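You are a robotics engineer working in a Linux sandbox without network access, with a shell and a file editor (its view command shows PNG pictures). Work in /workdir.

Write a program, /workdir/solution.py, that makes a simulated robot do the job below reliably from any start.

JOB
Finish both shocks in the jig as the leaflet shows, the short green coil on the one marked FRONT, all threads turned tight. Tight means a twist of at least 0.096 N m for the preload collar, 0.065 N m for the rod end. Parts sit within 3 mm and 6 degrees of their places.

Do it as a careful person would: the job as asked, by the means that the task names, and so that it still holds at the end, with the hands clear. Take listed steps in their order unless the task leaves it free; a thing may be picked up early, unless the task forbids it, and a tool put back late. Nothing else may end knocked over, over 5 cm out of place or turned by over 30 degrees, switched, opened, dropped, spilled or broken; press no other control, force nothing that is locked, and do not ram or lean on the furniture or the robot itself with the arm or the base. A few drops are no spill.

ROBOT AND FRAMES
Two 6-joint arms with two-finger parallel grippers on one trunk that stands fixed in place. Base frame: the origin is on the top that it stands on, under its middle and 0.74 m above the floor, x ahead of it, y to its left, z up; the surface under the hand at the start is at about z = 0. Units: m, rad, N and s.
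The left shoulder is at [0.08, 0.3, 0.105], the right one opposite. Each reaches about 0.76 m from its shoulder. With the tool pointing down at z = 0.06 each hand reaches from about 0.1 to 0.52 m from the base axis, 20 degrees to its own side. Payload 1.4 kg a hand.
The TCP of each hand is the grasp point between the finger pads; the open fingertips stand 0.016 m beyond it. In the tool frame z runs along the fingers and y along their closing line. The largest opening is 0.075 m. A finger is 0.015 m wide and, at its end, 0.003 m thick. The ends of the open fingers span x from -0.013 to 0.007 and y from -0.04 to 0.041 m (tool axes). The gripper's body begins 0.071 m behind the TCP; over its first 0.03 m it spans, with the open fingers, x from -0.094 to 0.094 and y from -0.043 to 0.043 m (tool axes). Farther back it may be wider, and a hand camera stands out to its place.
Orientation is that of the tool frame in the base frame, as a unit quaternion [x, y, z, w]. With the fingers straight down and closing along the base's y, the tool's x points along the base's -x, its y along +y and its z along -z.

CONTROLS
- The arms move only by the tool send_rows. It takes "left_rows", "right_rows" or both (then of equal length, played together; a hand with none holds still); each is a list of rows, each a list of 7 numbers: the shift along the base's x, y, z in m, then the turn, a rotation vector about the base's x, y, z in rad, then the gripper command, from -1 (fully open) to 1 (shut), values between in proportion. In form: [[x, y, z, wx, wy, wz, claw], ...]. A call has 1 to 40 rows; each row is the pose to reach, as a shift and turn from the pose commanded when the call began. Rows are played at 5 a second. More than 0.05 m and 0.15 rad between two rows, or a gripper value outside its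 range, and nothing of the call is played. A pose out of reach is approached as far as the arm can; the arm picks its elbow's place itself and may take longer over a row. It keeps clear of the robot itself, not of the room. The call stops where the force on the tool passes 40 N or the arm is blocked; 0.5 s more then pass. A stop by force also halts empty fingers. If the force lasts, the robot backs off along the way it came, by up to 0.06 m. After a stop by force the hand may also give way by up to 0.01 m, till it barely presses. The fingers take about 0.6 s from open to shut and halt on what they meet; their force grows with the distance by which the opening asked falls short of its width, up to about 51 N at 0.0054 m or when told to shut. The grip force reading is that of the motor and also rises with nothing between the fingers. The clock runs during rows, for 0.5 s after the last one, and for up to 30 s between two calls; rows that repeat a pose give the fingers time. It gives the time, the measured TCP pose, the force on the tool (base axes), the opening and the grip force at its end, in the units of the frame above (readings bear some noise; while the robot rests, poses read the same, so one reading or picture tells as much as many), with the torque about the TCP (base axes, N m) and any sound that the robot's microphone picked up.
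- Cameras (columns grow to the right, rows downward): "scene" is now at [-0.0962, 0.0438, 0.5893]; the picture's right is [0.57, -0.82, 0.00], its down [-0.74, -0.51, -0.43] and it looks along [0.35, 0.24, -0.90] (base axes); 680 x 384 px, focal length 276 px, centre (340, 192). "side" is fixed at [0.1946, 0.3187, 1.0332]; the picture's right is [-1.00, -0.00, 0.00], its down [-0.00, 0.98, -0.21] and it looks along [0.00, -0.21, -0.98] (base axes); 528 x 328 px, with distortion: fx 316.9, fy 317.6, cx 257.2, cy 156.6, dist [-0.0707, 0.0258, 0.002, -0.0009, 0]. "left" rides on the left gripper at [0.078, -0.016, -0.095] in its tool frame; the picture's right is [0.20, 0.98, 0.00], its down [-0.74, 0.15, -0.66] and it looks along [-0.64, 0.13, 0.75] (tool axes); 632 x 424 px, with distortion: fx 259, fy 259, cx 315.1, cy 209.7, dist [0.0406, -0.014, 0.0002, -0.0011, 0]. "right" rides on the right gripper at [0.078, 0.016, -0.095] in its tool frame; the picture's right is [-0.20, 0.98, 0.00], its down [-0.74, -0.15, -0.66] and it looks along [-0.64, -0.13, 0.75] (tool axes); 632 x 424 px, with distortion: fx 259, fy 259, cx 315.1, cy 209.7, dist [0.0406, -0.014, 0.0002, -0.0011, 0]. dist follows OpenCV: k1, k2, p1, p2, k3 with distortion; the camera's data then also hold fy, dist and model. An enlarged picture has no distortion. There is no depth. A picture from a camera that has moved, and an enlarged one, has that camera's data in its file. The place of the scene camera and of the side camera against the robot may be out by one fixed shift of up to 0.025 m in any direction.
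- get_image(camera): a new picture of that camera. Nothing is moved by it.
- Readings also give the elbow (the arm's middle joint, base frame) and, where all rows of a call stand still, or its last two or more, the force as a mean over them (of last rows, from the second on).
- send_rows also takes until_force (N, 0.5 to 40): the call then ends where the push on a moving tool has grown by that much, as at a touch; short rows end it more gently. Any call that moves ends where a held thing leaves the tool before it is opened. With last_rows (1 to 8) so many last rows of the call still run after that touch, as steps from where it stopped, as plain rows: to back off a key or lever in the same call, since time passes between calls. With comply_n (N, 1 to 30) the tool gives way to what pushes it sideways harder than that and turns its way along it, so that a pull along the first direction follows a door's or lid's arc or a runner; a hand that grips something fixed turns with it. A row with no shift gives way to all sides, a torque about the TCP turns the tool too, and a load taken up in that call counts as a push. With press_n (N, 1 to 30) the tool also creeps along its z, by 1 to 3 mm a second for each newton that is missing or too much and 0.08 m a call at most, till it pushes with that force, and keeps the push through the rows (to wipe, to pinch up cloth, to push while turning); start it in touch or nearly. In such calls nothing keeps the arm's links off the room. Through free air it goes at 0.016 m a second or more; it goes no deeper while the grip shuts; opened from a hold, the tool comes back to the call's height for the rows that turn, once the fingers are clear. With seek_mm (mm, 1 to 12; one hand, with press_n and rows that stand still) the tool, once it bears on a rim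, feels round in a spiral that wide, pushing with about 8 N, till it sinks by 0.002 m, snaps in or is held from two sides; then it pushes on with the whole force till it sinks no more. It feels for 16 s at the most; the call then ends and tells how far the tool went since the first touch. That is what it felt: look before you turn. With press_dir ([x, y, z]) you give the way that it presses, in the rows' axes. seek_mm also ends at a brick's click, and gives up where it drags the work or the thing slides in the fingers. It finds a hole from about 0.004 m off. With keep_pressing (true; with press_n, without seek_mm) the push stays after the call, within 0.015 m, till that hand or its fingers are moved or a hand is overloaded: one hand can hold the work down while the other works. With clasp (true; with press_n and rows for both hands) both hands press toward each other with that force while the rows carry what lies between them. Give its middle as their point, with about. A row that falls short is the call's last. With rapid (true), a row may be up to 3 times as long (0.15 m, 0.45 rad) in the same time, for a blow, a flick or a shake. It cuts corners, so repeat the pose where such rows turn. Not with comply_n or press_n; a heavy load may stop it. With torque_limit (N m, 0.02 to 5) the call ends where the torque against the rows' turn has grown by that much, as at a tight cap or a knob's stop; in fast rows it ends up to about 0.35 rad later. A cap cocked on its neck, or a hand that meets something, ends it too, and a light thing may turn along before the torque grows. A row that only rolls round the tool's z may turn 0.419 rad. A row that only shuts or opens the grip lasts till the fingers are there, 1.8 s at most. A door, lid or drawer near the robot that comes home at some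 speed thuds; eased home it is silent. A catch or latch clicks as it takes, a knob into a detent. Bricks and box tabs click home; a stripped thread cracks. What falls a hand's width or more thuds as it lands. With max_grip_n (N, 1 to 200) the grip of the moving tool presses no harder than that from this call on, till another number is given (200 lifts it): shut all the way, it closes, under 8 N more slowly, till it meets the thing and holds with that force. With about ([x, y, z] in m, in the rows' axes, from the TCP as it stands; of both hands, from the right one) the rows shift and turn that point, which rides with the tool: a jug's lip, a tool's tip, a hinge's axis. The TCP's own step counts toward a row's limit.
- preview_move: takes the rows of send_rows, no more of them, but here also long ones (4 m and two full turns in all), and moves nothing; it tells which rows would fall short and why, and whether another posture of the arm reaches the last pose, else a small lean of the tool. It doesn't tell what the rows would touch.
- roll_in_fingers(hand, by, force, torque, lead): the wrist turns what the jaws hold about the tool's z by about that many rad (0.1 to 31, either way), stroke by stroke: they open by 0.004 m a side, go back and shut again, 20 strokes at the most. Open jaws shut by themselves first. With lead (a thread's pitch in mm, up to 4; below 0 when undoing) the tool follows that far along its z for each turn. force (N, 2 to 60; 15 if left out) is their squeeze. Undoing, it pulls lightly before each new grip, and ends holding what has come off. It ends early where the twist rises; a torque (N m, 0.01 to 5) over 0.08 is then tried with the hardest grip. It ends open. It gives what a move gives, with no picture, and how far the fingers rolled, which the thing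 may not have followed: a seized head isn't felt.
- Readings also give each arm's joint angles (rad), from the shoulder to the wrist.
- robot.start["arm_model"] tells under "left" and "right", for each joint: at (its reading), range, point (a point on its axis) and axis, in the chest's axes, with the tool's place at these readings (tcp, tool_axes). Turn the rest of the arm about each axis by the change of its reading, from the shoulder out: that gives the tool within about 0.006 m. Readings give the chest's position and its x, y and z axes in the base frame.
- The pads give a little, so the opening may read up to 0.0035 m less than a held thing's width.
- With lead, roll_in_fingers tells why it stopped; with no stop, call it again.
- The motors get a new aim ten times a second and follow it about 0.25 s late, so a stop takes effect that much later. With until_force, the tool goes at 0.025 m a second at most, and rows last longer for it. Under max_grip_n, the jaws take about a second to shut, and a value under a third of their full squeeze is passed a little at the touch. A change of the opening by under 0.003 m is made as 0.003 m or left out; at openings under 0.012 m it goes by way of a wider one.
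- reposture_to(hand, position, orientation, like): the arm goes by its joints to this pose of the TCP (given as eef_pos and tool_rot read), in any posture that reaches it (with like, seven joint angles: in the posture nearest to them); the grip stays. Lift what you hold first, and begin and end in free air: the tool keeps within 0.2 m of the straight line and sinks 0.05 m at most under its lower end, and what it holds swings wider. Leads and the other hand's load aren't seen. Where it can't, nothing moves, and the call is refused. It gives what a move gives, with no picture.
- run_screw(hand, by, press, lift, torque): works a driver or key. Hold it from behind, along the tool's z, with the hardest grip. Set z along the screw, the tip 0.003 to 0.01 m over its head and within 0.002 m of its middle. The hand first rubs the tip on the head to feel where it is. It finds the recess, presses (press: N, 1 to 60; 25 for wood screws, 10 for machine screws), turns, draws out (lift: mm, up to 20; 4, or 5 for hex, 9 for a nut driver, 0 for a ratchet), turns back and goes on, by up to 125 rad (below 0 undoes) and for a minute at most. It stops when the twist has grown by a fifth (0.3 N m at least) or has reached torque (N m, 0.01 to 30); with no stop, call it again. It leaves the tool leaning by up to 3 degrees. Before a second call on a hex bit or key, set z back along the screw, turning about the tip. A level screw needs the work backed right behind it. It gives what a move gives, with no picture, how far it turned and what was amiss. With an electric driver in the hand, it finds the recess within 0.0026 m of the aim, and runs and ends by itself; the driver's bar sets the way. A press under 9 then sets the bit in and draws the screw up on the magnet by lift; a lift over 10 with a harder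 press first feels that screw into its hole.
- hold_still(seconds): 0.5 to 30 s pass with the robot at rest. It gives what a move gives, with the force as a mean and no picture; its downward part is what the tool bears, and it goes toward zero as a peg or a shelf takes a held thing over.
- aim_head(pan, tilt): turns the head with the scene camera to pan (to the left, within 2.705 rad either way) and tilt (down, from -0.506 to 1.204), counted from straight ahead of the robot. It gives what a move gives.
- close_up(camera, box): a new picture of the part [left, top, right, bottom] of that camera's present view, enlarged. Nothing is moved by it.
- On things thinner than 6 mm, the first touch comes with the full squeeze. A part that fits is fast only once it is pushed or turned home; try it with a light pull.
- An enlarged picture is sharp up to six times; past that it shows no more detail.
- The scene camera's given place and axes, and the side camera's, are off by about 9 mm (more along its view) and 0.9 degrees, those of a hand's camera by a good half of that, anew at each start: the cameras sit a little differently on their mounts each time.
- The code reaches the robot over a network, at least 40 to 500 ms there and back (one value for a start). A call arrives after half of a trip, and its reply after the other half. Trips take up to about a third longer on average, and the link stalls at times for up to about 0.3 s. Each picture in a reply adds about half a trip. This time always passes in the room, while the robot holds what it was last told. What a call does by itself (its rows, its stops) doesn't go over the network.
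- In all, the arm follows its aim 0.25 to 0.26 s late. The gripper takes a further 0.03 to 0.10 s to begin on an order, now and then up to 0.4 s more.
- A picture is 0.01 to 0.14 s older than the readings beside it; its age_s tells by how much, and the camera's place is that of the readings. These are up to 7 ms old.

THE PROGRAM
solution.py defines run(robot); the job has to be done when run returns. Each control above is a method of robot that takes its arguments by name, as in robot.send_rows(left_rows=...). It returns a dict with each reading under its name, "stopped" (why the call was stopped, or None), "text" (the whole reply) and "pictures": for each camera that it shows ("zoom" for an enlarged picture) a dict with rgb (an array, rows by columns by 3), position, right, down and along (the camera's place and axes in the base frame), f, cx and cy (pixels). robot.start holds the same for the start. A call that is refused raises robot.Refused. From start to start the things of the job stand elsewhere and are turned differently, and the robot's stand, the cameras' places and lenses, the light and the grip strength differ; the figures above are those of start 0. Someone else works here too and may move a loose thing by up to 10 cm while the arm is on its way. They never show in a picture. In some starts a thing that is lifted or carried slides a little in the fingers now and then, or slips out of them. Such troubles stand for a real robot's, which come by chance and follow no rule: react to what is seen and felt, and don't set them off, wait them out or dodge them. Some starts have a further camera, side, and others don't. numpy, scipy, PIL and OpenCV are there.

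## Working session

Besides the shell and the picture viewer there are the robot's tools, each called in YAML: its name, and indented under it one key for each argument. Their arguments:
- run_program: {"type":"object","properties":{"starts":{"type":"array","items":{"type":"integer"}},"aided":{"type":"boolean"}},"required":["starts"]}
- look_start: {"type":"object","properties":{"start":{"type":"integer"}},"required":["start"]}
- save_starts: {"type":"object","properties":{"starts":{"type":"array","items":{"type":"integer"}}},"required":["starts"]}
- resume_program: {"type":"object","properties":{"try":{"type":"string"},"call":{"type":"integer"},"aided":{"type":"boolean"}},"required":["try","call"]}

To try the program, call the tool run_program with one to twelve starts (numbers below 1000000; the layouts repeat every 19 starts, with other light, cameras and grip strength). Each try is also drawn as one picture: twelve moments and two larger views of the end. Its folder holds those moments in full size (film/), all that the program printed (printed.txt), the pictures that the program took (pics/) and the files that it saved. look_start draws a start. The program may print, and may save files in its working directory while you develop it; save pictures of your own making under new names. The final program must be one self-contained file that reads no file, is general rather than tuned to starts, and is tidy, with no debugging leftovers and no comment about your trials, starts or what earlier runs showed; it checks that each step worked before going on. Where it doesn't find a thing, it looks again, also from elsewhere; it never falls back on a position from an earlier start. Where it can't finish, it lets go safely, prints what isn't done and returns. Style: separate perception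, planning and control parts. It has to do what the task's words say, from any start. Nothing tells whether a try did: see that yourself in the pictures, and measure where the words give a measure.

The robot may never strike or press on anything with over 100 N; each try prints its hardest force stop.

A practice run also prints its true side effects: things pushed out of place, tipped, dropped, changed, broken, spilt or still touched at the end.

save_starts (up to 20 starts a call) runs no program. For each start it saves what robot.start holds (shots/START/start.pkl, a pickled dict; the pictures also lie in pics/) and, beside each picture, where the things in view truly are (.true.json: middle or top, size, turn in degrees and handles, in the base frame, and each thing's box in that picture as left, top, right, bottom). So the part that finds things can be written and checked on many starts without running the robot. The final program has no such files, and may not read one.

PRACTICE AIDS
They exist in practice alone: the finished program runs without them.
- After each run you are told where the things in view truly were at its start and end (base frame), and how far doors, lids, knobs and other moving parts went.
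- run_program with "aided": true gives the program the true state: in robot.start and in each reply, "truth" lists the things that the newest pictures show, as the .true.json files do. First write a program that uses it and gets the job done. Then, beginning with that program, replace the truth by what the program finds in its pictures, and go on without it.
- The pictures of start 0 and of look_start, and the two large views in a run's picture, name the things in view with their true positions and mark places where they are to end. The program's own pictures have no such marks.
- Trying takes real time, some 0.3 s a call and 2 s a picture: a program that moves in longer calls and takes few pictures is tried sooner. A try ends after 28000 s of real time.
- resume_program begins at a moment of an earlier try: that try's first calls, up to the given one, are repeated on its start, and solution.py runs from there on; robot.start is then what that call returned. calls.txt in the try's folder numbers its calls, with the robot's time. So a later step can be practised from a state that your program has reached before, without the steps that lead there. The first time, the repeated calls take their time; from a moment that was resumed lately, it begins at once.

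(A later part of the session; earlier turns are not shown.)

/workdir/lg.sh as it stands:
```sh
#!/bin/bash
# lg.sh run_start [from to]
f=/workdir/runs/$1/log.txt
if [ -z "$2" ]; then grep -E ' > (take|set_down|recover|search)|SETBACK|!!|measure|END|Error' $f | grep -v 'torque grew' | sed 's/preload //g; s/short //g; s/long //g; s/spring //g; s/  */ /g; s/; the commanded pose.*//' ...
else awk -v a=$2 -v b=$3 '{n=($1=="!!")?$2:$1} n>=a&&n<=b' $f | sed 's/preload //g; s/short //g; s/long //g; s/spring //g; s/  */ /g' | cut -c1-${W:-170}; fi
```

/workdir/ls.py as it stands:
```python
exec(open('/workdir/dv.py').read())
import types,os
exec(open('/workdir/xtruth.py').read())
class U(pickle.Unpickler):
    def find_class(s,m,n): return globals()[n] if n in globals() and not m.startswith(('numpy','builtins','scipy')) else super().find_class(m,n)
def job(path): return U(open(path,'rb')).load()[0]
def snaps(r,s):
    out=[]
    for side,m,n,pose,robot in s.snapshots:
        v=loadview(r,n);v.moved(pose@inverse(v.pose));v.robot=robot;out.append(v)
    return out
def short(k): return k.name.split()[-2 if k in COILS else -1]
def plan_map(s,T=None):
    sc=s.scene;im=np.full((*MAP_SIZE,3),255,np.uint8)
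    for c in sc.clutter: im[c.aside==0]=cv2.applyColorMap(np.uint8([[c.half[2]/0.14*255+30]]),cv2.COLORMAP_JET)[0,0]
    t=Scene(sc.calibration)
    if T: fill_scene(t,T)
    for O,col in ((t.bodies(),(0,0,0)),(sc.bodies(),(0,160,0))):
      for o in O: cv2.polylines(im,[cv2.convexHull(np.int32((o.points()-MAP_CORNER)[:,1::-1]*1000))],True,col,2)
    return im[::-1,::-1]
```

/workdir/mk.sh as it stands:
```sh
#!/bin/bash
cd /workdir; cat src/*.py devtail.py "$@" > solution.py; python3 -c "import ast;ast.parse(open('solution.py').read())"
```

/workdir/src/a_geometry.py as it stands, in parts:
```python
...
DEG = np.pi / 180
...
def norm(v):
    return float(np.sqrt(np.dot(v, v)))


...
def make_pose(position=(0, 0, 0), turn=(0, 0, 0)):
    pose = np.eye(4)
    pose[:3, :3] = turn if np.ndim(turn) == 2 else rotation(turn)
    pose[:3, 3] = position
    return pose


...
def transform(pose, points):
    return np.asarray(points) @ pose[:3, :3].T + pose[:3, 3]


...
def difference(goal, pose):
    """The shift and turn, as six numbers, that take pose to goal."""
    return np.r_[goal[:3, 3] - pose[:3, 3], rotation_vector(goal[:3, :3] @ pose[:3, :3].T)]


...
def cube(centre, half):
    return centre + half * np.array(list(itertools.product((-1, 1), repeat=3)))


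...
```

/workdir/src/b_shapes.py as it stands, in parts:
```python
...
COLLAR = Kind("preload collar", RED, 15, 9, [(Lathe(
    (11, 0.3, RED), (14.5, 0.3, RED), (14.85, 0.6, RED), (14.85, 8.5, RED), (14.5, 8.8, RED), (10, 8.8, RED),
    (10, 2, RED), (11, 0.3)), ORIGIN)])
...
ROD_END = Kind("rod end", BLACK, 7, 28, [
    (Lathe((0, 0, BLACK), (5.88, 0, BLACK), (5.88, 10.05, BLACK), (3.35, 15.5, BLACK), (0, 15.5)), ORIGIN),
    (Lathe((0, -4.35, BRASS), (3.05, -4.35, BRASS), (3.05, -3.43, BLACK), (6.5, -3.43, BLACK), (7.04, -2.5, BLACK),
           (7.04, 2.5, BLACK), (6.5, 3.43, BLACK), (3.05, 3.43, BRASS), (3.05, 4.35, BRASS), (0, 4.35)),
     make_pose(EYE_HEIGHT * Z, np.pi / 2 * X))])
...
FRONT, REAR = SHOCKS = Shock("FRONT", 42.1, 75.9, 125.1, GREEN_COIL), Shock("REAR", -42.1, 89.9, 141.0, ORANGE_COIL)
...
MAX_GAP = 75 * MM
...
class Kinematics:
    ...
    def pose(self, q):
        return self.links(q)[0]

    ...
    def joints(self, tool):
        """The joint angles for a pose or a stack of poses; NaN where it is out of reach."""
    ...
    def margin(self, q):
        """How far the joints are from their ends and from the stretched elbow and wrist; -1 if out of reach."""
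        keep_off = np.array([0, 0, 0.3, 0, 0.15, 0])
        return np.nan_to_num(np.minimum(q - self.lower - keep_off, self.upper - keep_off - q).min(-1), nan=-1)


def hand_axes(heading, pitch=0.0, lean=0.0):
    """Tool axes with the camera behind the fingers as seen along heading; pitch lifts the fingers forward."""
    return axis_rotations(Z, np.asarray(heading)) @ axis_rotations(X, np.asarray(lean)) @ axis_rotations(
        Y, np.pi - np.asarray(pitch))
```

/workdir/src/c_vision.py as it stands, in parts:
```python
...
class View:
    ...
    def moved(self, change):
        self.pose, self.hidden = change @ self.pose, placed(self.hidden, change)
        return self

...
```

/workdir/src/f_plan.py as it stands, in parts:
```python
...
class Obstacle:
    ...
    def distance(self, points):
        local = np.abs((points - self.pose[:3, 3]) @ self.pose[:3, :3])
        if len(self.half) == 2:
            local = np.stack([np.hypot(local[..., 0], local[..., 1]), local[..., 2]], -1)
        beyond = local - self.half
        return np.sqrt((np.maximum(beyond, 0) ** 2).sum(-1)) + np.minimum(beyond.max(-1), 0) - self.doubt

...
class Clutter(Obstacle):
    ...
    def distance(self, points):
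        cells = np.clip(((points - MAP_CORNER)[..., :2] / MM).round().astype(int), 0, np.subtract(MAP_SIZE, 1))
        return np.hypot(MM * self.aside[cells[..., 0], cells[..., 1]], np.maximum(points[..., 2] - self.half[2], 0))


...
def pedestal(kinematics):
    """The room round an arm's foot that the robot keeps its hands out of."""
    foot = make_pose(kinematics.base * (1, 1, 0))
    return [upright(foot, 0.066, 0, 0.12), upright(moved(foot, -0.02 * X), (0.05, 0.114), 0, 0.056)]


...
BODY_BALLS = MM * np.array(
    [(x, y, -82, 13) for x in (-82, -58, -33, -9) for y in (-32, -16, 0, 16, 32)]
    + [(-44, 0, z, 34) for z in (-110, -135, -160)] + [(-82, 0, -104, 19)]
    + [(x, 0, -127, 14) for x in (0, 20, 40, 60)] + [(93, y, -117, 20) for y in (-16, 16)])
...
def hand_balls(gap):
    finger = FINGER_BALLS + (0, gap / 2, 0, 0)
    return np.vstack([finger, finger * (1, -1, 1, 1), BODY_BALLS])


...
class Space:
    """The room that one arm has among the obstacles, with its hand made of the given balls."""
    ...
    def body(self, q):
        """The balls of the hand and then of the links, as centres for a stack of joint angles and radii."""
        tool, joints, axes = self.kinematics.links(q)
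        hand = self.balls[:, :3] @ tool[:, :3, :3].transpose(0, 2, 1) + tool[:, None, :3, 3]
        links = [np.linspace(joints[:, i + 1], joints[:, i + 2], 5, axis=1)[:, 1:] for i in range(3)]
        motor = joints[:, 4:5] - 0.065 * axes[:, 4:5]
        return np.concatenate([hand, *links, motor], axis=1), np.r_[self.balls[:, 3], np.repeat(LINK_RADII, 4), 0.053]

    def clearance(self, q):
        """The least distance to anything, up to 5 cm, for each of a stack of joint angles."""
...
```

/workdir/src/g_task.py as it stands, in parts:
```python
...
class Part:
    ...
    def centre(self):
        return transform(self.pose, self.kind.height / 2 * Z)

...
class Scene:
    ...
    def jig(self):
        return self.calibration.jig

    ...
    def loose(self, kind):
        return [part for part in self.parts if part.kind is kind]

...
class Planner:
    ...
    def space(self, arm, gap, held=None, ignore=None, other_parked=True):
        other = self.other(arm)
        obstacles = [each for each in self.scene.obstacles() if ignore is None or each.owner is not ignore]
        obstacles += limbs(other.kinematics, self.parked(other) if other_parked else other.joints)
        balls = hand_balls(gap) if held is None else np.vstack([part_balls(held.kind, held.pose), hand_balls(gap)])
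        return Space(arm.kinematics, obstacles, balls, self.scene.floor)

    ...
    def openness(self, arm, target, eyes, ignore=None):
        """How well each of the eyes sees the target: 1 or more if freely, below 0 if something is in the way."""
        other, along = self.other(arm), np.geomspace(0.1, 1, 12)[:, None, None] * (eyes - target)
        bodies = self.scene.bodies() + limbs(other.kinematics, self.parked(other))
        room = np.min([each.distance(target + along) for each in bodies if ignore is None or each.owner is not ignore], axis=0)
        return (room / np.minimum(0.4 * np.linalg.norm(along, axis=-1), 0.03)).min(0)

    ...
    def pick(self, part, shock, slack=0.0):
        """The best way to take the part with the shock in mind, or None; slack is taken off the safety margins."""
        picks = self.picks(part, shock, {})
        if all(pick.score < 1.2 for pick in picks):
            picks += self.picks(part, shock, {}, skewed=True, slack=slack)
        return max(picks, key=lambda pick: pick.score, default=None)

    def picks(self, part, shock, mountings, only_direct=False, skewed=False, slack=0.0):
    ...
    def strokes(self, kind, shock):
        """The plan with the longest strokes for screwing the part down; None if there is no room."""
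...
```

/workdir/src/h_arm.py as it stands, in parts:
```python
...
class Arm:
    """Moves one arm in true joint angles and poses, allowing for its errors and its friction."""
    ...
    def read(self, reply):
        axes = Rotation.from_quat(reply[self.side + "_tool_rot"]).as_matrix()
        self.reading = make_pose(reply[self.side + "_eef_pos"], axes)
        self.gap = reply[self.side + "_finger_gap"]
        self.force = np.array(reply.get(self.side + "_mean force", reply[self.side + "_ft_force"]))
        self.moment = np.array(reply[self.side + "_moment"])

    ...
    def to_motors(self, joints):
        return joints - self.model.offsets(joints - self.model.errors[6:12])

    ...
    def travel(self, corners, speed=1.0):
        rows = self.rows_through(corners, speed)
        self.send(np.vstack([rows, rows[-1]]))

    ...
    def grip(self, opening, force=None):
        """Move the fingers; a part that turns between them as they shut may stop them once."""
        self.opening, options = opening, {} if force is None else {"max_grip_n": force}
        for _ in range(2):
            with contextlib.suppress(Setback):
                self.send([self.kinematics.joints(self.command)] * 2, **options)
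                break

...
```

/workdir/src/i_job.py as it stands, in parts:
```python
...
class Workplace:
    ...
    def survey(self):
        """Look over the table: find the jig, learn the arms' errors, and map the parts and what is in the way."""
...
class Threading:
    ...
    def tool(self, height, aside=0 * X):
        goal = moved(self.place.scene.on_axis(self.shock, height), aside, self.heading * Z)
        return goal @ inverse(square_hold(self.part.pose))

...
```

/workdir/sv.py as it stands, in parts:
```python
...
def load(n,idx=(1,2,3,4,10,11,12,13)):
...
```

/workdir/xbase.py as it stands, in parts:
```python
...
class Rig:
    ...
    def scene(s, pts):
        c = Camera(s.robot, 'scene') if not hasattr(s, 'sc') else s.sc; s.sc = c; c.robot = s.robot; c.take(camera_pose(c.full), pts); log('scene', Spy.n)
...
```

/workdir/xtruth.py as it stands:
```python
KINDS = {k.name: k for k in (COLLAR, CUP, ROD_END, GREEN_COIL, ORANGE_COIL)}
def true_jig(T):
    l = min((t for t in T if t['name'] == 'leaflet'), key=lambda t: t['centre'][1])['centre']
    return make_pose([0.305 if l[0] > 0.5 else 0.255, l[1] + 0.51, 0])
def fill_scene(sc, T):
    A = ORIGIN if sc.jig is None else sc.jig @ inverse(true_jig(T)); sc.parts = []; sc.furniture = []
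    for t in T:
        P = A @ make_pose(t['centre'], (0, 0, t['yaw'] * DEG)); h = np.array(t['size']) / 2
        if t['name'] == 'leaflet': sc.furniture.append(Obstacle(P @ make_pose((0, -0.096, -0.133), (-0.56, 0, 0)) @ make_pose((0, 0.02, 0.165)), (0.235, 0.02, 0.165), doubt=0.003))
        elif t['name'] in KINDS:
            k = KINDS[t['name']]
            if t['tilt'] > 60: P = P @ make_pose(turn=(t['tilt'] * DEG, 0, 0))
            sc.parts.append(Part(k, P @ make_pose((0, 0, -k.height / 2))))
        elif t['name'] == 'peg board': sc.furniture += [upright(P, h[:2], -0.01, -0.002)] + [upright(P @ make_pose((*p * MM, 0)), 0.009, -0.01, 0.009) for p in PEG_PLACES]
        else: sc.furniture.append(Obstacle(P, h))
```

```bash
cd /workdir && cat > t31.py <<'EOF'
exec(open('ls.py').read())
s=job('runs/034_start50/done6.pkl');P=s.planner
part=s.scene.loose(ROD_END)[0]
for p in sorted(P.picks(part,REAR,{}),key=lambda p:-p.score)[:14]:
    a=p.arm;out=[]
    for lift in (0,p.lift):
        q=a.kinematics.joints(moved(p.tool,lift*Z))
        for j in (q,a.to_motors(q)):
            for gap in (p.opening,MAX_GAP):
                sp=P.space(a,gap);pts,r=sp.body(j[None]);n=len(sp.balls)
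                out.append([round(1000*(o.distance(pts[0,:n])-r[:n]).min()) for o in pedestal(s.arms[0].kinematics)])
    print(a.side,round(p.score,2),p.tool[:3,0].round(2),p.tool[:3,2].round(2),out)
EOF
python t31.py
cat > x12.py <<'EOF'

def run(robot):
    out=[];rng=np.random.default_rng(1)
    a=Arm(robot,'left');K=a.kinematics
    a.travel([np.array([-0.7,-0.3,1.7,1.5,0,0])])
    for gap in (0.075,0.023):
        a.grip(gap);sp=Space(K,[],hand_balls(gap),-1);n=0
        while n<330:
            T=make_pose(rng.uniform((0.05,0.1,0.012),(0.25,0.35,0.07)),hand_axes(rng.uniform(-3.14,3.14),rng.uniform(-0.7,0.7),rng.uniform(-0.3,0.3)))
            q=K.joints(T)
            if K.margin(q)<0.05: continue
            pts,r=sp.body(q[None]);m=len(sp.balls);d=min((o.distance(pts[0,:m])-r[:m]).min() for o in pedestal(K))
            if not -0.01<d<0.03: continue
            n+=1
            try: t=robot.preview_move(left_rows=[[*difference(T,a.command).tolist(),1-2*gap/0.075]])['text']
            except robot.Refused as e: t='REFUSED '+str(e)
            out.append((gap,T,d,t))
    pickle.dump(out,open('prev.pkl','wb'))
EOF
./mk.sh x12.py
```

```text
left 3.14 [-0.1   0.86  0.51] [-0.06  0.5  -0.86] [[38, 7], [33, -14], [35, 4], [32, -15], [38, 10], [33, -12], [35, 8], [32, -11]]
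right 2.13 [ 0.08 -0.68 -0.73] [-0.09  0.72 -0.69] [[19, 3], [17, -16], [14, -4], [17, -23], [34, 11], [32, -12], [25, 5], [22, -9]]
right 2.04 [-0.12 -0.81 -0.58] [-0.44  0.56 -0.7 ] [[17, 12], [11, -11], [5, 5], [4, -19], [26, 12], [20, 3], [12, 5], [10, 4]]
left 1.78 [-0.99 -0.12  0.01] [-0.02  0.15 -0.99] [[16, 18], [0, 16], [15, 15], [-1, 12], [16, 18], [1, 16], [15, 15], [-1, 12]]
left 1.75 [-0.97 -0.14  0.18] [-0.19  0.12 -0.97] [[22, 17], [6, 15], [21, 14], [5, 11], [22, 17], [6, 15], [21, 14], [5, 11]]
left 1.7 [-0.98 -0.09 -0.17] [ 0.15  0.17 -0.97] [[10, 11], [-6, 9], [9, 9], [-8, 7], [10, 17], [-6, 15], [9, 15], [-7, 13]]
left 1.53 [-0.93 -0.16  0.34] [-0.36  0.1  -0.93] [[22, 16], [6, 14], [22, 14], [5, 11], [22, 16], [6, 14], [22, 14], [5, 11]]
left 1.52 [-0.13  0.98  0.12] [-0.44  0.05 -0.9 ] [[12, 11], [12, -12], [12, 8], [12, -15], [26, 11], [23, 3], [25, 8], [24, 5]]
right 1.5 [-0.18 -0.72 -0.67] [-0.42  0.67 -0.61] [[26, 12], [21, -11], [12, 5], [11, -19], [26, 12], [21, 3], [13, 5], [11, 5]]
left 1.06 [-0.94 -0.06 -0.33] [ 0.32  0.18 -0.93] [[5, 4], [-12, 3], [4, 3], [-13, 0], [5, 15], [-10, 14], [5, 14], [-10, 12]]
right 0.22 [ 0.39 -0.55 -0.74] [-0.35  0.65 -0.67] [[28, 1], [34, -3], [18, -6], [23, -15], [39, 6], [44, -3], [24, 0], [28, -11]]
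left 0.01 [-0.85 -0.17  0.5 ] [-0.52  0.07 -0.85] [[22, 16], [6, 14], [23, 14], [6, 11], [22, 16], [6, 14], [23, 14], [6, 11]]
left -0.59 [-0.09  0.78  0.62] [-0.08  0.62 -0.78] [[25, 2], [19, -17], [21, 0], [18, -20], [25, 10], [19, -14], [21, 7], [18, -11]]
```

run_program:
  starts: [50]
  aided: true

```text
start 50: the program ran to its end; ended at 130 s after 663 calls; force stops 0; side effects: none; picture: runs/035_start50/film.png
truly, at the start (base frame, m): short green coil middle [0.331, -0.037, 0.034], turned 163.0 degrees; spring cup middle [0.165, -0.009, 0.006], turned 94.0 degrees; long orange coil middle [0.323, 0.132, 0.042], turned 177.0 degrees; spring cup middle [0.196, 0.091, 0.006], turned 51.0 degrees; preload collar middle [0.112, -0.03, 0.005], turned -145.0 degrees; rod end middle [0.341, -0.092, 0.006], turned -82.0 degrees; preload collar middle [0.094, 0.125, 0.005], turned 123.0 degrees; rod end middle [0.117, 0.206, 0.006], turned 7.0 degrees; mug middle [0.52, 0.4, 0.048], turned 130.0 degrees; stripped gear middle [0.259, -0.335, 0.02], turned -90.0 degrees; peg board middle [0.235, -0.168, 0.01], turned -90.0 degrees; peg board middle [0.235, 0.188, 0.01], turned -90.0 degrees; gear board middle [0.215, -0.335, 0.011], turned -90.0 degrees; leaflet middle [0.493, 0.061, 0.133], turned -97.0 degrees; leaflet middle [0.484, -0.5, 0.133], turned -91.0 degrees
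truly, at the end (base frame, m): short green coil middle [0.331, -0.037, 0.034], turned 163.0 degrees; spring cup middle [0.165, -0.009, 0.006], turned 94.0 degrees; long orange coil middle [0.323, 0.132, 0.042], turned 177.0 degrees; spring cup middle [0.196, 0.091, 0.006], turned 51.0 degrees; preload collar middle [0.112, -0.03, 0.005], turned -145.0 degrees; rod end middle [0.341, -0.092, 0.006], turned -82.0 degrees; preload collar middle [0.094, 0.125, 0.005], turned 123.0 degrees; rod end middle [0.117, 0.206, 0.006], turned 7.0 degrees; peg board middle [0.235, 0.188, 0.01], turned -90.0 degrees; stripped gear middle [0.259, -0.335, 0.02], turned -90.0 degrees; peg board middle [0.235, -0.168, 0.01], turned -90.0 degrees; gear board middle [0.215, -0.335, 0.011], turned -90.0 degrees; leaflet middle [0.484, -0.5, 0.133], turned -91.0 degrees; leaflet middle [0.493, 0.061, 0.133], turned -97.0 degrees; mug middle [0.52, 0.4, 0.048], turned 130.0 degrees
```

```bash
cd /workdir && cat > t32.py <<'EOF'
exec(open('ls.py').read())
import re,collections
s=job('runs/034_start50/done6.pkl');K=s.arms[0].kinematics
D=pickle.load(open('runs/035_start50/prev.pkl','rb'))
print(collections.Counter(re.sub(r'[-\d.]+','#',t)[:150] for *_,t in D).most_common(6))
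def dist(T,gap):
    sp=Space(K,[],hand_balls(gap),-1);pts,r=sp.body(K.joints(T)[None]);m=len(sp.balls)
    return [(o.distance(pts[0,:m])-r[:m]).min() for o in pedestal(K)]
for gap in (0.075,0.023):
  for g in {gap,0.075}:
   for k in (0,1):
    R=[(dist(T,g),'meet' in t) for gg,T,d,t in D if gg==gap]
    R=[(min(d),b) for d,b in R if np.argmin(d)==k]
    print(gap,g,k,[(lo,sum(b for d,b in R if lo<=d*1000<lo+4),sum(1 for d,b in R if lo<=d*1000<lo+4)) for lo in range(-28,28,4)])
EOF
python t32.py
```

```text
[('every row is in reach', 463), ("left hand would fall short: row # (row #: the arm would meet the robot's body; short by # m and # rad; no clear posture reaches the last pose from her", 178), ("left hand would fall short: row # (row #: the arm would meet the robot's body; short by # m and # rad; another posture of the arm reaches the last pos", 15), ('left hand would fall short: row # (row #: joint # at its end (# is at the shoulder); short by # m and # rad; another posture of the arm reaches the la', 3), ('left hand would fall short: row # (row #: joint # at its end (# is at the shoulder); short by # m and # rad; no clear posture reaches the last pose fr', 1)]
0.075 0.075 0 [(-28, 0, 0), (-24, 0, 0), (-20, 0, 0), (-16, 0, 0), (-12, 12, 13), (-8, 11, 18), (-4, 14, 28), (0, 6, 17), (4, 9, 21), (8, 5, 18), (12, 2, 21), (16, 2, 19), (20, 3, 18), (24, 0, 13)]
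0.075 0.075 1 [(-28, 0, 0), (-24, 0, 0), (-20, 0, 0), (-16, 0, 0), (-12, 4, 4), (-8, 16, 19), (-4, 6, 11), (0, 0, 7), (4, 3, 16), (8, 2, 13), (12, 2, 17), (16, 2, 11), (20, 0, 11), (24, 3, 19)]
0.023 0.023 0 [(-28, 0, 0), (-24, 0, 0), (-20, 0, 0), (-16, 0, 0), (-12, 8, 11), (-8, 16, 19), (-4, 12, 25), (0, 5, 20), (4, 4, 22), (8, 4, 19), (12, 3, 18), (16, 3, 22), (20, 4, 22), (24, 3, 21)]
0.023 0.023 1 [(-28, 0, 0), (-24, 0, 0), (-20, 0, 0), (-16, 0, 0), (-12, 4, 4), (-8, 9, 11), (-4, 7, 16), (0, 3, 12), (4, 2, 15), (8, 0, 12), (12, 1, 10), (16, 0, 13), (20, 0, 9), (24, 0, 14)]
0.023 0.075 0 [(-28, 4, 6), (-24, 3, 10), (-20, 8, 15), (-16, 4, 10), (-12, 10, 20), (-8, 8, 21), (-4, 7, 23), (0, 3, 25), (4, 6, 20), (8, 0, 12), (12, 3, 17), (16, 2, 9), (20, 2, 8), (24, 2, 11)]
0.023 0.075 1 [(-28, 1, 1), (-24, 3, 5), (-20, 4, 11), (-16, 1, 10), (-12, 3, 11), (-8, 4, 17), (-4, 2, 6), (0, 2, 18), (4, 0, 10), (8, 0, 11), (12, 0, 1), (16, 0, 1), (20, 0, 4), (24, 0, 1)]
```

```bash
cd /workdir && cat > t33.py <<'EOF'
exec(open('ls.py').read())
from scipy.optimize import differential_evolution
s=job('runs/034_start50/done6.pkl');K=s.arms[0].kinematics
D=[d for d in pickle.load(open('runs/035_start50/prev.pkl','rb')) if 'another' not in d[3] and 'its end' not in d[3]]
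G=np.array([d[0] for d in D]);T=np.array([d[1] for d in D]);B=np.array(['meet' in d[3] for d in D])
O=pedestal(K)
# which are explained by the upper arm?
def ua(T,g):
    sp=Space(K,[],hand_balls(g),-1);sp.barred_to_hand=[];pts,r=sp.body(K.joints(T)[None]);h,l=np.split(pts,[len(sp.balls)],axis=1)
    return (np.linalg.norm(h[:, -len(BODY_BALLS):, None] - l[:, None, :4], axis=-1).min(-1) - 0.035-BODY_BALLS[:,3]).min()
UA=np.array([ua(t,g) for t,g in zip(T,G)])
print([(lo,B[(UA*1000>=lo)&(UA*1000<lo+10)].sum(),((UA*1000>=lo)&(UA*1000<lo+10)).sum()) for lo in range(-30,80,10)])
k=UA>0.015;T,G,B=T[k],G[k],B[k];print(len(B),B.sum())
def dist(p):
    out=[]
    for x,y,g,z,r in p.reshape(-1,5):
        for sd in (-1,1):
            c=T[:,:3,3]+T[:,:3,0]*x+T[:,:3,1]*(sd*(y+g*G/2))[:,None]+T[:,:3,2]*z
            out+=[o.distance(c)-r for o in O]
    return np.min(out,0)
def loss(p): return np.log1p(np.log1p(np.exp(np.clip(np.where(B,1,-1)*dist(p)/0.001,-50,50)))).sum()
for n in (1,2,3):
    r=differential_evolution(loss,[(-.09,.1),(0,.04),(0,1),(-.15,.02),(0,.06)]*n,seed=0,maxiter=150,popsize=10,polish=False)
    print(n,r.fun,((dist(r.x)<0)&~B).sum(),((dist(r.x)>0)&B).sum(),(r.x.reshape(-1,5)*1000).round())
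EOF
time python t33.py 2>&1 | sed 's/np.int64//g'
```

```text
[(-30, (16), (17)), (-20, (20), (28)), (-10, (22), (43)), (0, (13), (39)), (10, (6), (42)), (20, (8), (37)), (30, (9), (31)), (40, (17), (52)), (50, (21), (73)), (60, (13), (65)), (70, (9), (84))]
486 94
1 154.70166948604032 16 46 [[-15.   0. 802. -38.  31.]]
2 121.78233379786019 9 35 [[-11.   1. 844. -68.  33.]
 [-12.   0. 768.  -6.  16.]]
3 102.5072511472204 8 30 [[ -12.    0.  819.   -6.   15.]
 [  90.   28.  101. -100.    2.]
 [ -12.    0.  861.  -67.   32.]]
real	0m24.799s
user	0m23.548s
sys	0m0.163s
```

```bash
cd /workdir && cat > t31.py <<'EOF'
exec(open('ls.py').read())
s=job('runs/034_start50/done6.pkl');P=s.planner
part=s.scene.loose(ROD_END)[0]
part.pose=pickle.load(open('runs/034_start50/views/654.fit','rb'))[0][1]
for p in sorted(P.picks(part,REAR,{}),key=lambda p:-p.score)[:10]:
    a=p.arm;out=[]
    for lift in (0,p.lift):
        q=a.kinematics.joints(moved(p.tool,lift*Z))
        sp=P.space(a,p.opening,ignore=part);out+=[round(sp.clearance(q[None])[0]*1000),round(a.margin(q),2)]
    print(a.side,round(p.score,2),p.tool[:3,0].round(2),p.tool[:3,2].round(2),p.opening,out,P.openness(a,part.centre,(p.tool@a.model.mount)[None,:3,3],part))
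EOF
python t31.py | sed 's/np.float64//g'; cat > t34.py <<'EOF'
exec(open('ls.py').read())
s=job('runs/034_start52/done0.pkl');P=s.planner
print(s.scene.jig[:3,3],[(short(p.kind),p.centre.round(3)) for p in s.scene.parts],len(s.scene.clutter))
parts=s.scene.parts
def sw(): 
    p=P.strokes(COLLAR,REAR);return p and (p.arm.side,p.headings[[0,-1]]/DEG)
for p in parts:
    s.scene.parts=[e for e in parts if e is not p];a=sw();s.scene.parts=[p];b=sw();s.scene.parts=parts;k=P.pick(p,REAR);print(short(p.kind),a,b,k and k.score)
s.scene.parts=[];print(sw());c=s.scene.clutter;s.scene.clutter=[];print(sw());s.scene.parts=parts;print(sw());s.scene.clutter=c
cv2.imwrite('v/a.png',cv2.resize(plan_map(s,s.T),None,fx=0.7,fy=0.7))
EOF
python t34.py; ./lg.sh 034_start52
```

```text
left 3.15 [-0.09  0.86  0.51] [-0.07  0.5  -0.86] 0.023 [7, (0.35), 11, (0.2)] [5.88]
right 2.65 [ 0.07 -0.69 -0.72] [-0.1   0.72 -0.69] 0.023 [3, (0.9), 2, (0.97)] [1.92]
left 0.87 [-0.95 -0.06 -0.32] [ 0.31  0.17 -0.94] 0.037000000000000005 [4, (0.15), 4, (0.27)] [3.32]
left 0.63 [-0.98 -0.09 -0.15] [ 0.14  0.16 -0.98] 0.037000000000000005 [3, (0.17), 9, (0.29)] [3.41]
right 0.44 [ 0.07 -0.69 -0.72] [-0.1   0.72 -0.69] 0.022000000000000002 [0, (0.98), 1, (1.05)] [1.88]
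left 0.39 [-0.97 -0.14  0.19] [-0.21  0.12 -0.97] 0.037000000000000005 [2, (0.26), 17, (0.28)] [3.84]
left 0.33 [-0.99 -0.12  0.02] [-0.03  0.14 -0.99] 0.037000000000000005 [2, (0.21), 15, (0.3)] [3.58]
left 0.24 [-0.92 -0.16  0.36] [-0.37  0.09 -0.92] 0.037000000000000005 [2, (0.31), 17, (0.25)] [4.21]
[0.31 0.11 0.  ] [('collar', array([0.27, 0.2 , 0.01])), ('cup', array([0.17, 0.17, 0.01])), ('end', array([0.17, 0.1 , 0.01])), ('end', array([0.27, 0.13, 0.01])), ('orange', array([0.31, 0.32, 0.05])), ('green', array([0.37, 0.08, 0.03])), ('cup', array([ 0.25, -0.12,  0.01]))] 7
collar None None 3.7017440936120147
cup None None 4.32802888600688
end None None 3.829629104463064
end None None 3.5179300670185993
orange None None 4.11310569260961
green None None -1.434239260630562
cup None None 4.1643998971763665
None
None
None
73 > search [0.31 0.11 0. ] 0.3000 22 t=102
 94 > take Pick(left collar<[186.4 18.1 2.5] z[-0.01 0.01 1. ]> 4.31 th20 w39 True) t=129
 209 measure collar FRONT -> 0.0007
 209 > take Pick(left collar<[266.7 196.5 1.4] z[-0. 0.01 1. ]> 3.70 th29 w39 True) t=387
END cpu 24.060001484
```

View /workdir/v/a.png

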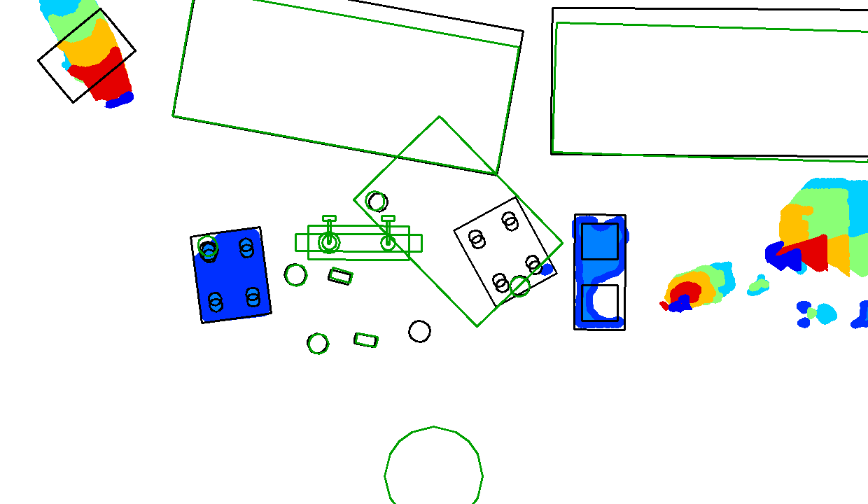

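```bash
cd /workdir && cat src/e_survey.py
```

```text
# =============================================================================
# Perception: finding the jig, the parts and whatever stands in the way
# =============================================================================

MAP_CORNER, MAP_SIZE = np.array([-0.06, -0.62, 0]), (720, 1240)  # a map of the table has one cell per mm
AROUND = spun(np.arange(16) * np.pi / 8)[:, :3, 0]


def disc(radius):
    return cv2.getStructuringElement(cv2.MORPH_ELLIPSE, (2 * int(radius) + 1,) * 2)


def hulls(shape):
    """For each solid of the shape, points that span its convex hull."""
    return [transform(pose, solid.corners if isinstance(solid, Block) else
                      np.vstack([radius * AROUND + height * Z for radius, height in solid.outline if radius > 0]))
            for solid, pose in shape]


def covered(view, bodies, border):
    """The pixels within border of the hand or of the bodies, each of which is the convex hull of its points."""
    mask = np.zeros(view.raw.shape[:2], np.uint8)
    for points in [*hulls(view.hidden), *bodies]:
        points = points[(points - view.eye) @ view.pose[:3, 2] > 0.01]
        if len(points) > 2:
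            cv2.fillConvexPoly(mask, cv2.convexHull(view.project(points).round().astype(np.int32)), 1)
    return cv2.dilate(mask, disc(border)) > 0


def to_map(view, image, height):
    """An image of the view laid onto a level; it is 0 where the view doesn't look down on that."""
    lens = np.array([[view.focal, 0, view.centre[0]], [0, view.focal, view.centre[1]], [0, 0, 1]])
    homography = lens @ view.pose[:3, :3].T @ np.c_[MM * Y, MM * X, MAP_CORNER + height * Z - view.eye]
    return cv2.warpPerspective(np.float32(image * view.downward), homography, MAP_SIZE[::-1],
                               flags=cv2.INTER_LINEAR | cv2.WARP_INVERSE_MAP)


def patches(view, material, height, wiry=False):
    """Convex outlines, on a level, of the patches of a material."""
    if material == WHITE:
        inside = to_map(view, 1, height) > 0.99
        value = np.uint8(np.clip(130 * to_map(view, view.rgb[..., :2].mean(2), height), 0, 255))
        found = cv2.blur(value, (3, 3)) > 1.07 * cv2.medianBlur(np.where(inside, value, 130).astype(np.uint8), 51)
        found = cv2.morphologyEx(np.uint8(found & (value > 90)), cv2.MORPH_OPEN, disc(3))
    else:
        found = to_map(view, likeness(material, cv2.GaussianBlur(view.rgb, (0, 0), 0.7)), height)
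        found = cv2.blur(found, (3, 3)) > 0.12 if wiry else found > 0.4
    found = cv2.morphologyEx(np.uint8(found), cv2.MORPH_CLOSE, disc(8 if wiry else 2))
    for contour in cv2.findContours(found, cv2.RETR_LIST, cv2.CHAIN_APPROX_SIMPLE)[0]:
        if cv2.contourArea(contour, oriented=True) < -40:
            cells = cv2.convexHull(contour)[:, 0, ::-1]
            yield MAP_CORNER + np.c_[MM * cells, np.full(len(cells), height)]


def middle_of(outline):
    return 2 * (outline @ AROUND.T).max(-2) @ AROUND / len(AROUND) + outline[..., 0, :] * Z


def find_jig(view):
    """The best fit of the jig to any two blue patches that lie as far apart as the shocks' caps."""
    level, fits = 29 * MM, [NO_FIT]
    caps = [middle_of(outline) for outline in patches(view, BLUE, level) if np.ptp(outline, axis=0).max() < 0.05]
    for front, rear in itertools.permutations(caps, 2):
        scale = 2 * FRONT.frame[1, 3] / norm(front - rear)
        place = view.eye + scale * ((front + rear) / 2 - view.eye) - level * Z
        if 0.78 < scale < 1.28 and norm(place) < 0.5:
            pose = make_pose(place, (np.arctan2(*(front - rear)[1::-1]) - np.pi / 2) * Z)
            reach = int(np.clip(10 * MM * view.focal / norm(place - view.eye), 8, 30))
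            fits.append(fit_shape([view], JIG, pose, belief(0.02, 0.08), (), (reach, reach, reach // 2, 6, 4, 3, 3)))
    return best_fit(fits)


@functools.cache
def ways_to_rest(kind):
    """Poses in which a part may stand, lean or lie on the table, with its middle over the origin."""
    tilts, step = ((98,), 20) if kind is ROD_END else ((54, 66, 78, 90), 10) if kind in COILS else ((22, 90), 40)
    headings = spun(np.arange(0, 360, step) * DEG)
    poses = [ORIGIN] + [heading @ make_pose(turn=tilt * DEG * X) for tilt in tilts for heading in headings]
    poses = np.array(poses) @ make_pose(-kind.height / 2 * Z)
    return np.array([moved(pose, -lowest_point(kind, pose) * Z) for pose in poses])


def guess_rod_ends(view):
    """For each brass ring with black round it, the poses of a lying rod end that has it in its eye."""
    level, face = 9 * MM, EYE_HEIGHT * Z + 4.5 * MM * Y
    black, colour = likeness(BLACK, view.rgb), np.ptp(view.rgb, axis=2)
    brass = to_map(view, likeness(BRASS, view.rgb) * colour, level)
    brass = cv2.GaussianBlur(brass, (0, 0), 2)
    surround = cv2.dilate(to_map(view, colour, level), disc(5) & ~np.pad(disc(4), 1))
    for cell in np.argwhere((brass == cv2.dilate(brass, disc(3))) & (brass > np.maximum(0.7 * surround, 0.03))):
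        ring = MAP_CORNER + np.r_[MM * cell, level]
        if np.median(sample(black, view.project(ring + 5.5 * MM * AROUND)[None])) > 0.5:
            yield [moved(pose, ring - transform(pose, face)) for pose in ways_to_rest(ROD_END)[1:]]


def guess_by_outline(view, kind):
    """For each patch with about the outline of this kind of part, the poses that explain it best."""
    level, rests = 5 * MM, ways_to_rest(kind)
    corners = np.vstack(hulls(kind.shape))
    for outline in patches(view, kind.material, level, kind in COILS):
        poses, target = rests.copy(), middle_of(outline)
        for _ in range(4):
            rays = corners @ poses[:, :3, :3].transpose(0, 2, 1) + poses[:, None, :3, 3] - view.eye
            stretch = (level - view.eye[2]) / np.minimum(rays[..., 2:], -0.01)
            shadows = view.eye + stretch * rays
            poses[:, :3, 3] += (target - middle_of(shadows)) / stretch.mean(1)
        misfit = np.abs((shadows @ AROUND.T).max(1) - (outline @ AROUND.T).max(0)).mean(1) / stretch.mean((1, 2))
        misfit[0] -= 0.5 * MM
        if misfit.min() < 2 * MM + 0.06 * kind.height:
            starts = []
            while len(starts) < 3:
                starts.append(poses[misfit.argmin()])
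                alike = poses[:, :3, 2] @ starts[-1][:3, 2]
                misfit[(np.abs(alike) if kind in COILS else alike) > 0.95] = np.inf
            yield starts + [poses[0]] * (kind in RINGS)


def guess_parts(view, kind, screens):
    """Likely poses for each thing that may be a part of this kind, and that isn't on one of the screens."""
    for starts in guess_rod_ends(view) if kind is ROD_END else guess_by_outline(view, kind):
        sight = transform(starts[0], kind.height / 2 * Z) + 3 * MM * Z - view.eye
        line = view.eye + np.linspace(0, 1, 100)[:, None] * sight
        if not cast(view.hidden, view.eye, unit(sight)[None])[1][0] and all(
                screen.distance(line).min() > -3 * MM for screen in screens):
            yield starts


def either_way_up(view, kind, fit, others):
    """The same fit, or that of the ring turned over if that is clearly better."""
    if kind not in RINGS or fit.support < 0.4:
        return fit
    turned = fit_shape([view], kind.shape, end_for_end(kind, fit.pose), belief(3 * MM, 0.1), others, (6, 3, 3))
    return turned if turned.support > fit.support + 0.07 else fit


def recognise(view, kind, screens, others):
    """Fits of the parts of a kind that rest on the table in this enlarged view."""
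    for starts in guess_parts(view, kind, screens):
        fit = fit_part(view, kind, starts, np.array([8, 8, 5]) * MM, 0.25, others)
        fit = either_way_up(view, kind, fit, others)
        if fit.support > 0.6 and fit.count > 30 and -18 * MM < lowest_point(kind, fit.pose) < 25 * MM:
            yield fit


def stereo_points(views):
    """Points that at least three views show alike, and for each how far off it may be."""
    sift, features, found = cv2.SIFT_create(contrastThreshold=0.02), [], [np.zeros((0, 4))]
    for view in views:
        grey = np.clip(130 * view.rgb.mean(2), 0, 255).astype(np.uint8)
        spots, looks = sift.detectAndCompute(grey, 1 - covered(view, (), 10).astype(np.uint8))
        if len(spots) > 10:
            features.append((view.eye, view.rays([spot.pt for spot in spots]), unit(np.sqrt(looks))))
    for eye, rays, looks in features if len(features) > 2 else ():
        ranges = []
        for other_eye, other_rays, other_looks in features:
            base = other_eye - eye
            unlike = 1 - looks @ other_looks.T * (np.abs(unit(np.cross(base, rays)) @ other_rays.T) < 0.02)
            best, second = np.partition(unlike, 1, axis=1)[:, :2].T
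            partners = other_rays[unlike.argmin(1)]
            normals = np.cross(rays, partners)
            sine = np.linalg.norm(normals, axis=1) + 1e-9
            distance = (np.cross(base, partners) * normals).sum(1) / sine ** 2
            matched = (best < 0.12) & (best < 0.7 * second) & (sine > 0.1) & (distance > 0.1)
            ranges.append(np.where(matched, [distance, 2 * MM + 1.2 * MM / sine], np.nan))
        distances, doubts = np.moveaxis(ranges, 0, -1)
        agreed = (np.abs(distances[..., None] - distances[:, None]) < np.hypot(doubts[..., None], doubts[:, None]))
        doubts[agreed.sum(2) < 2] = np.inf
        surest = np.arange(len(rays)), doubts.argmin(1)
        found.append(np.c_[eye + rays * distances[surest][:, None], doubts[surest]][doubts[surest] < 1])
    found = np.vstack(found)
    return found[:, :3], found[:, 3]


def find_sheets(views, jig):
    """The printed sheets that stand on the table, each as its pose (z out of its face, y up it) and half sizes."""
    points, doubts = stereo_points(views)
    left = (points[:, 2] > 0.01) & (points[:, 2] < 0.4) & (np.linalg.norm(points, axis=1) < 1)
    left &= (np.abs(transform(inverse(jig), points)) > (0.04, 0.09, 0.16)).any(1)
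    random, sheets = np.random.default_rng(0), []

    def members(origin, normal):
        near = np.flatnonzero(left & (np.abs((points - origin) @ normal) < doubts))
        along = points[near] @ unit(np.cross(Z, normal))
        return max(np.split(near[np.argsort(along)], np.flatnonzero(np.diff(np.sort(along)) > 0.06) + 1), key=len)

    while left.sum() > 20:
        triples = points[random.choice(len(points), (500, 3), p=left / doubts / (left / doubts).sum())]
        normals = unit(np.cross(triples[:, 1] - triples[:, 0], triples[:, 2] - triples[:, 0]))
        steep = (np.abs(normals[:, 2]) < 0.7) & normals.any(1)
        inside = max(map(members, triples[steep, 0], normals[steep]), key=lambda i: (1 / doubts[i]).sum(), default=[])
        for _ in range(4):
            if len(inside) < 15:
                return sheets
            origin = np.average(points[inside], 0, doubts[inside] ** -2)
            normal = np.linalg.svd((points[inside] - origin) / doubts[inside, None], full_matrices=False)[2][2]
            normal *= -np.sign(normal @ origin)
            inside = members(origin, normal)
        along = unit(np.cross(Z, normal))
        pose = make_pose(origin, np.c_[along, np.cross(normal, along), normal])
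        local = transform(inverse(pose), points)
        low, high = np.sort(local[inside, :2], axis=0)[[2, -3]]
        large = (high - low).min() > 0.08
        low, high = np.array([low[0] - 0.03, -origin[2] / pose[2, 1]]), high + 0.03
        left[inside] = False
        if large:
            left &= (local[:, 0] < low[0]) | (local[:, 0] > high[0]) | (np.abs(local[:, 2]) > 0.08)
            sheets.append((pose @ make_pose((*(low + high) / 2, 0)), (high - low) / 2))
    return sheets


def find_clutter(views, masks):
    """Maps of the boards and of the other things that the views show outside the masks, each with a height."""
    wood = [likeness(WOOD, view.rgb) > 0.4 for view in views]
    other = [(likeness(METAL, 0.5 * view.rgb) < 0.7) & ~wooden for view, wooden in zip(views, wood)]

    def agreed(images, height, share):
        votes = sum(to_map(view, (image - share) * ~mask, height) for view, image, mask in zip(views, images, masks))
        return cv2.morphologyEx(np.uint8(votes > 1.5 * (1 - share)), cv2.MORPH_OPEN, disc(5))

    boards = cv2.dilate(cv2.morphologyEx(agreed(wood, 7 * MM, 0.45), cv2.MORPH_CLOSE, disc(4)), disc(1))
    pegs = np.zeros_like(boards)
    for contour in cv2.findContours(boards, cv2.RETR_EXTERNAL, cv2.CHAIN_APPROX_SIMPLE)[0]:
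        corners = cv2.boxPoints(cv2.minAreaRect(contour))
        sides = np.array(sorted(corners[1:3] - corners[:2], key=norm))
        if np.abs(np.linalg.norm(sides, axis=1) - BOARD_SIZE).max() < 12:
            cv2.fillConvexPoly(boards, cv2.convexHull(contour), 1)
            for place in corners.mean(0) + PEG_PLACES @ unit(sides):
                cv2.circle(pegs, place.round().astype(int), PEG_RADIUS, 1, -1)
        else:
            pegs |= cv2.erode(cv2.fillPoly(0 * pegs, [contour], 1), disc(10))
    layers, cells = [(boards, 8 * MM), (pegs, 19 * MM)], np.ones(MAP_SIZE, np.uint8)
    for bottom, top in itertools.pairwise(np.array([12, 30, 55, 80, 110, 140]) * MM):
        cells = agreed(other, bottom, 0.7) & cv2.dilate(cells, disc(10))
        layers.append((cells, top))
    return [(cells > 0, height) for cells, height in layers if cells.any()]
```

```bash
cd /workdir && cat > t35.py <<'EOF'
exec(open('ls.py').read())
import glob
for f in sorted(glob.glob('runs/03[0-4]_*/survey.pkl')):
    try: s=job(f)
    except Exception as e: continue
    J=s.scene.jig
    print(f[5:16],[(o.pose[:3,3].round(2).tolist(),round(float(o.pose[2,2]),2),o.half[:2].round(2).tolist(),round(float(o.distance(transform(J,cube(0.07*Z,np.array([0.01,0.045,0.07])))).min()),2)) for o in s.scene.furniture])
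EOF
python t35.py
```

```text
030_start38 [([0.57, 0.19, 0.13], 0.5, [0.24, 0.16], 0.15), ([0.55, -0.38, 0.13], 0.5, [0.23, 0.16], 0.25)]
030_start40 [([0.51, 0.07, 0.13], 0.51, [0.23, 0.17], 0.13), ([0.49, -0.4, 0.13], 0.51, [0.17, 0.16], 0.27)]
030_start41 [([0.52, 0.04, 0.13], 0.52, [0.24, 0.17], 0.15), ([0.48, -0.44, 0.13], 0.48, [0.17, 0.16], 0.26)]
030_start44 [([0.55, -0.02, 0.13], 0.52, [0.24, 0.17], 0.11), ([0.54, -0.46, 0.13], 0.49, [0.2, 0.16], 0.25)]
030_start45 [([0.53, 0.02, 0.12], 0.53, [0.24, 0.16], 0.1), ([0.53, -0.45, 0.13], 0.5, [0.18, 0.16], 0.26)]
030_start46 [([0.56, 0.09, 0.13], 0.5, [0.24, 0.16], 0.14), ([0.52, -0.41, 0.13], 0.52, [0.23, 0.17], 0.26)]
030_start47 [([0.56, -0.01, 0.13], 0.52, [0.23, 0.16], 0.13), ([0.51, -0.5, 0.1], 0.5, [0.15, 0.13], 0.27)]
030_start51 [([0.55, -0.07, 0.13], 0.52, [0.25, 0.17], 0.14), ([0.5, -0.53, 0.1], 0.5, [0.14, 0.12], 0.27)]
030_start53 [([0.47, -0.1, 0.13], 0.52, [0.23, 0.17], 0.05), ([0.5, -0.51, 0.09], 0.48, [0.13, 0.11], 0.27)]
030_start56 [([0.56, -0.0, 0.13], 0.51, [0.23, 0.17], 0.14), ([0.53, -0.47, 0.13], 0.5, [0.19, 0.16], 0.26)]
031_start44 [([0.55, -0.02, 0.13], 0.52, [0.24, 0.17], 0.11), ([0.54, -0.46, 0.13], 0.49, [0.19, 0.16], 0.25)]
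031_start45 [([0.53, 0.03, 0.12], 0.53, [0.24, 0.16], 0.1), ([0.53, -0.44, 0.13], 0.5, [0.19, 0.16], 0.25)]
031_start51 [([0.55, -0.09, 0.13], 0.52, [0.24, 0.17], 0.14), ([0.5, -0.52, 0.12], 0.53, [0.14, 0.15], 0.26)]
031_start53 [([0.47, -0.09, 0.13], 0.51, [0.23, 0.17], 0.05), ([0.5, -0.5, 0.08], 0.47, [0.13, 0.1], 0.27)]
032_start44 [([0.55, -0.02, 0.13], 0.52, [0.23, 0.17], 0.11), ([0.53, -0.47, 0.13], 0.49, [0.19, 0.16], 0.26)]
032_start45 [([0.53, 0.03, 0.12], 0.54, [0.23, 0.16], 0.1), ([0.53, -0.45, 0.13], 0.5, [0.18, 0.16], 0.25)]
032_start53 [([0.47, -0.1, 0.13], 0.52, [0.23, 0.17], 0.05), ([0.52, -0.51, 0.12], 0.49, [0.13, 0.15], 0.27)]
033_start44 [([0.55, -0.02, 0.13], 0.52, [0.24, 0.17], 0.11), ([0.54, -0.48, 0.13], 0.49, [0.2, 0.16], 0.26)]
033_start45 [([0.53, 0.04, 0.13], 0.53, [0.23, 0.16], 0.1), ([0.53, -0.44, 0.13], 0.5, [0.18, 0.16], 0.25)]
033_start51 [([0.55, -0.09, 0.13], 0.51, [0.24, 0.16], 0.14), ([0.5, -0.51, 0.1], 0.51, [0.15, 0.13], 0.25), ([0.37, 0.03, 0.05], 0.62, [0.07, 0.08], 0.02)]
033_start53 [([0.47, -0.09, 0.13], 0.51, [0.23, 0.17], 0.05), ([0.5, -0.5, 0.09], 0.48, [0.13, 0.11], 0.27)]
034_start44 [([0.55, -0.02, 0.13], 0.52, [0.24, 0.17], 0.11), ([0.54, -0.49, 0.13], 0.5, [0.2, 0.16], 0.26)]
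034_start45 [([0.53, 0.02, 0.12], 0.53, [0.24, 0.16], 0.1), ([0.53, -0.44, 0.13], 0.5, [0.19, 0.16], 0.24)]
034_start49 [([0.55, 0.09, 0.13], 0.52, [0.22, 0.16], 0.12), ([0.53, -0.45, 0.13], 0.5, [0.17, 0.16], 0.26)]
034_start50 [([0.5, 0.06, 0.13], 0.52, [0.24, 0.17], 0.11), ([0.48, -0.44, 0.13], 0.54, [0.16, 0.17], 0.26)]
034_start51 [([0.55, -0.09, 0.13], 0.52, [0.24, 0.17], 0.14), ([0.5, -0.52, 0.12], 0.51, [0.13, 0.15], 0.27)]
034_start52 [([0.54, 0.13, 0.14], 0.46, [0.23, 0.16], 0.11), ([0.53, -0.4, 0.13], 0.46, [0.23, 0.16], 0.26), ([0.34, -0.03, 0.0], 0.98, [0.09, 0.13], -0.0)]
034_start53 [([0.47, -0.09, 0.13], 0.52, [0.22, 0.17], 0.05), ([0.52, -0.5, 0.12], 0.49, [0.13, 0.15], 0.27)]
034_start54 [([0.5, 0.0, 0.13], 0.51, [0.23, 0.17], 0.07), ([0.52, -0.45, 0.13], 0.5, [0.17, 0.16], 0.26)]
034_start55 [([0.53, 0.04, 0.13], 0.52, [0.23, 0.16], 0.1), ([0.52, -0.43, 0.13], 0.5, [0.16, 0.16], 0.25)]
```

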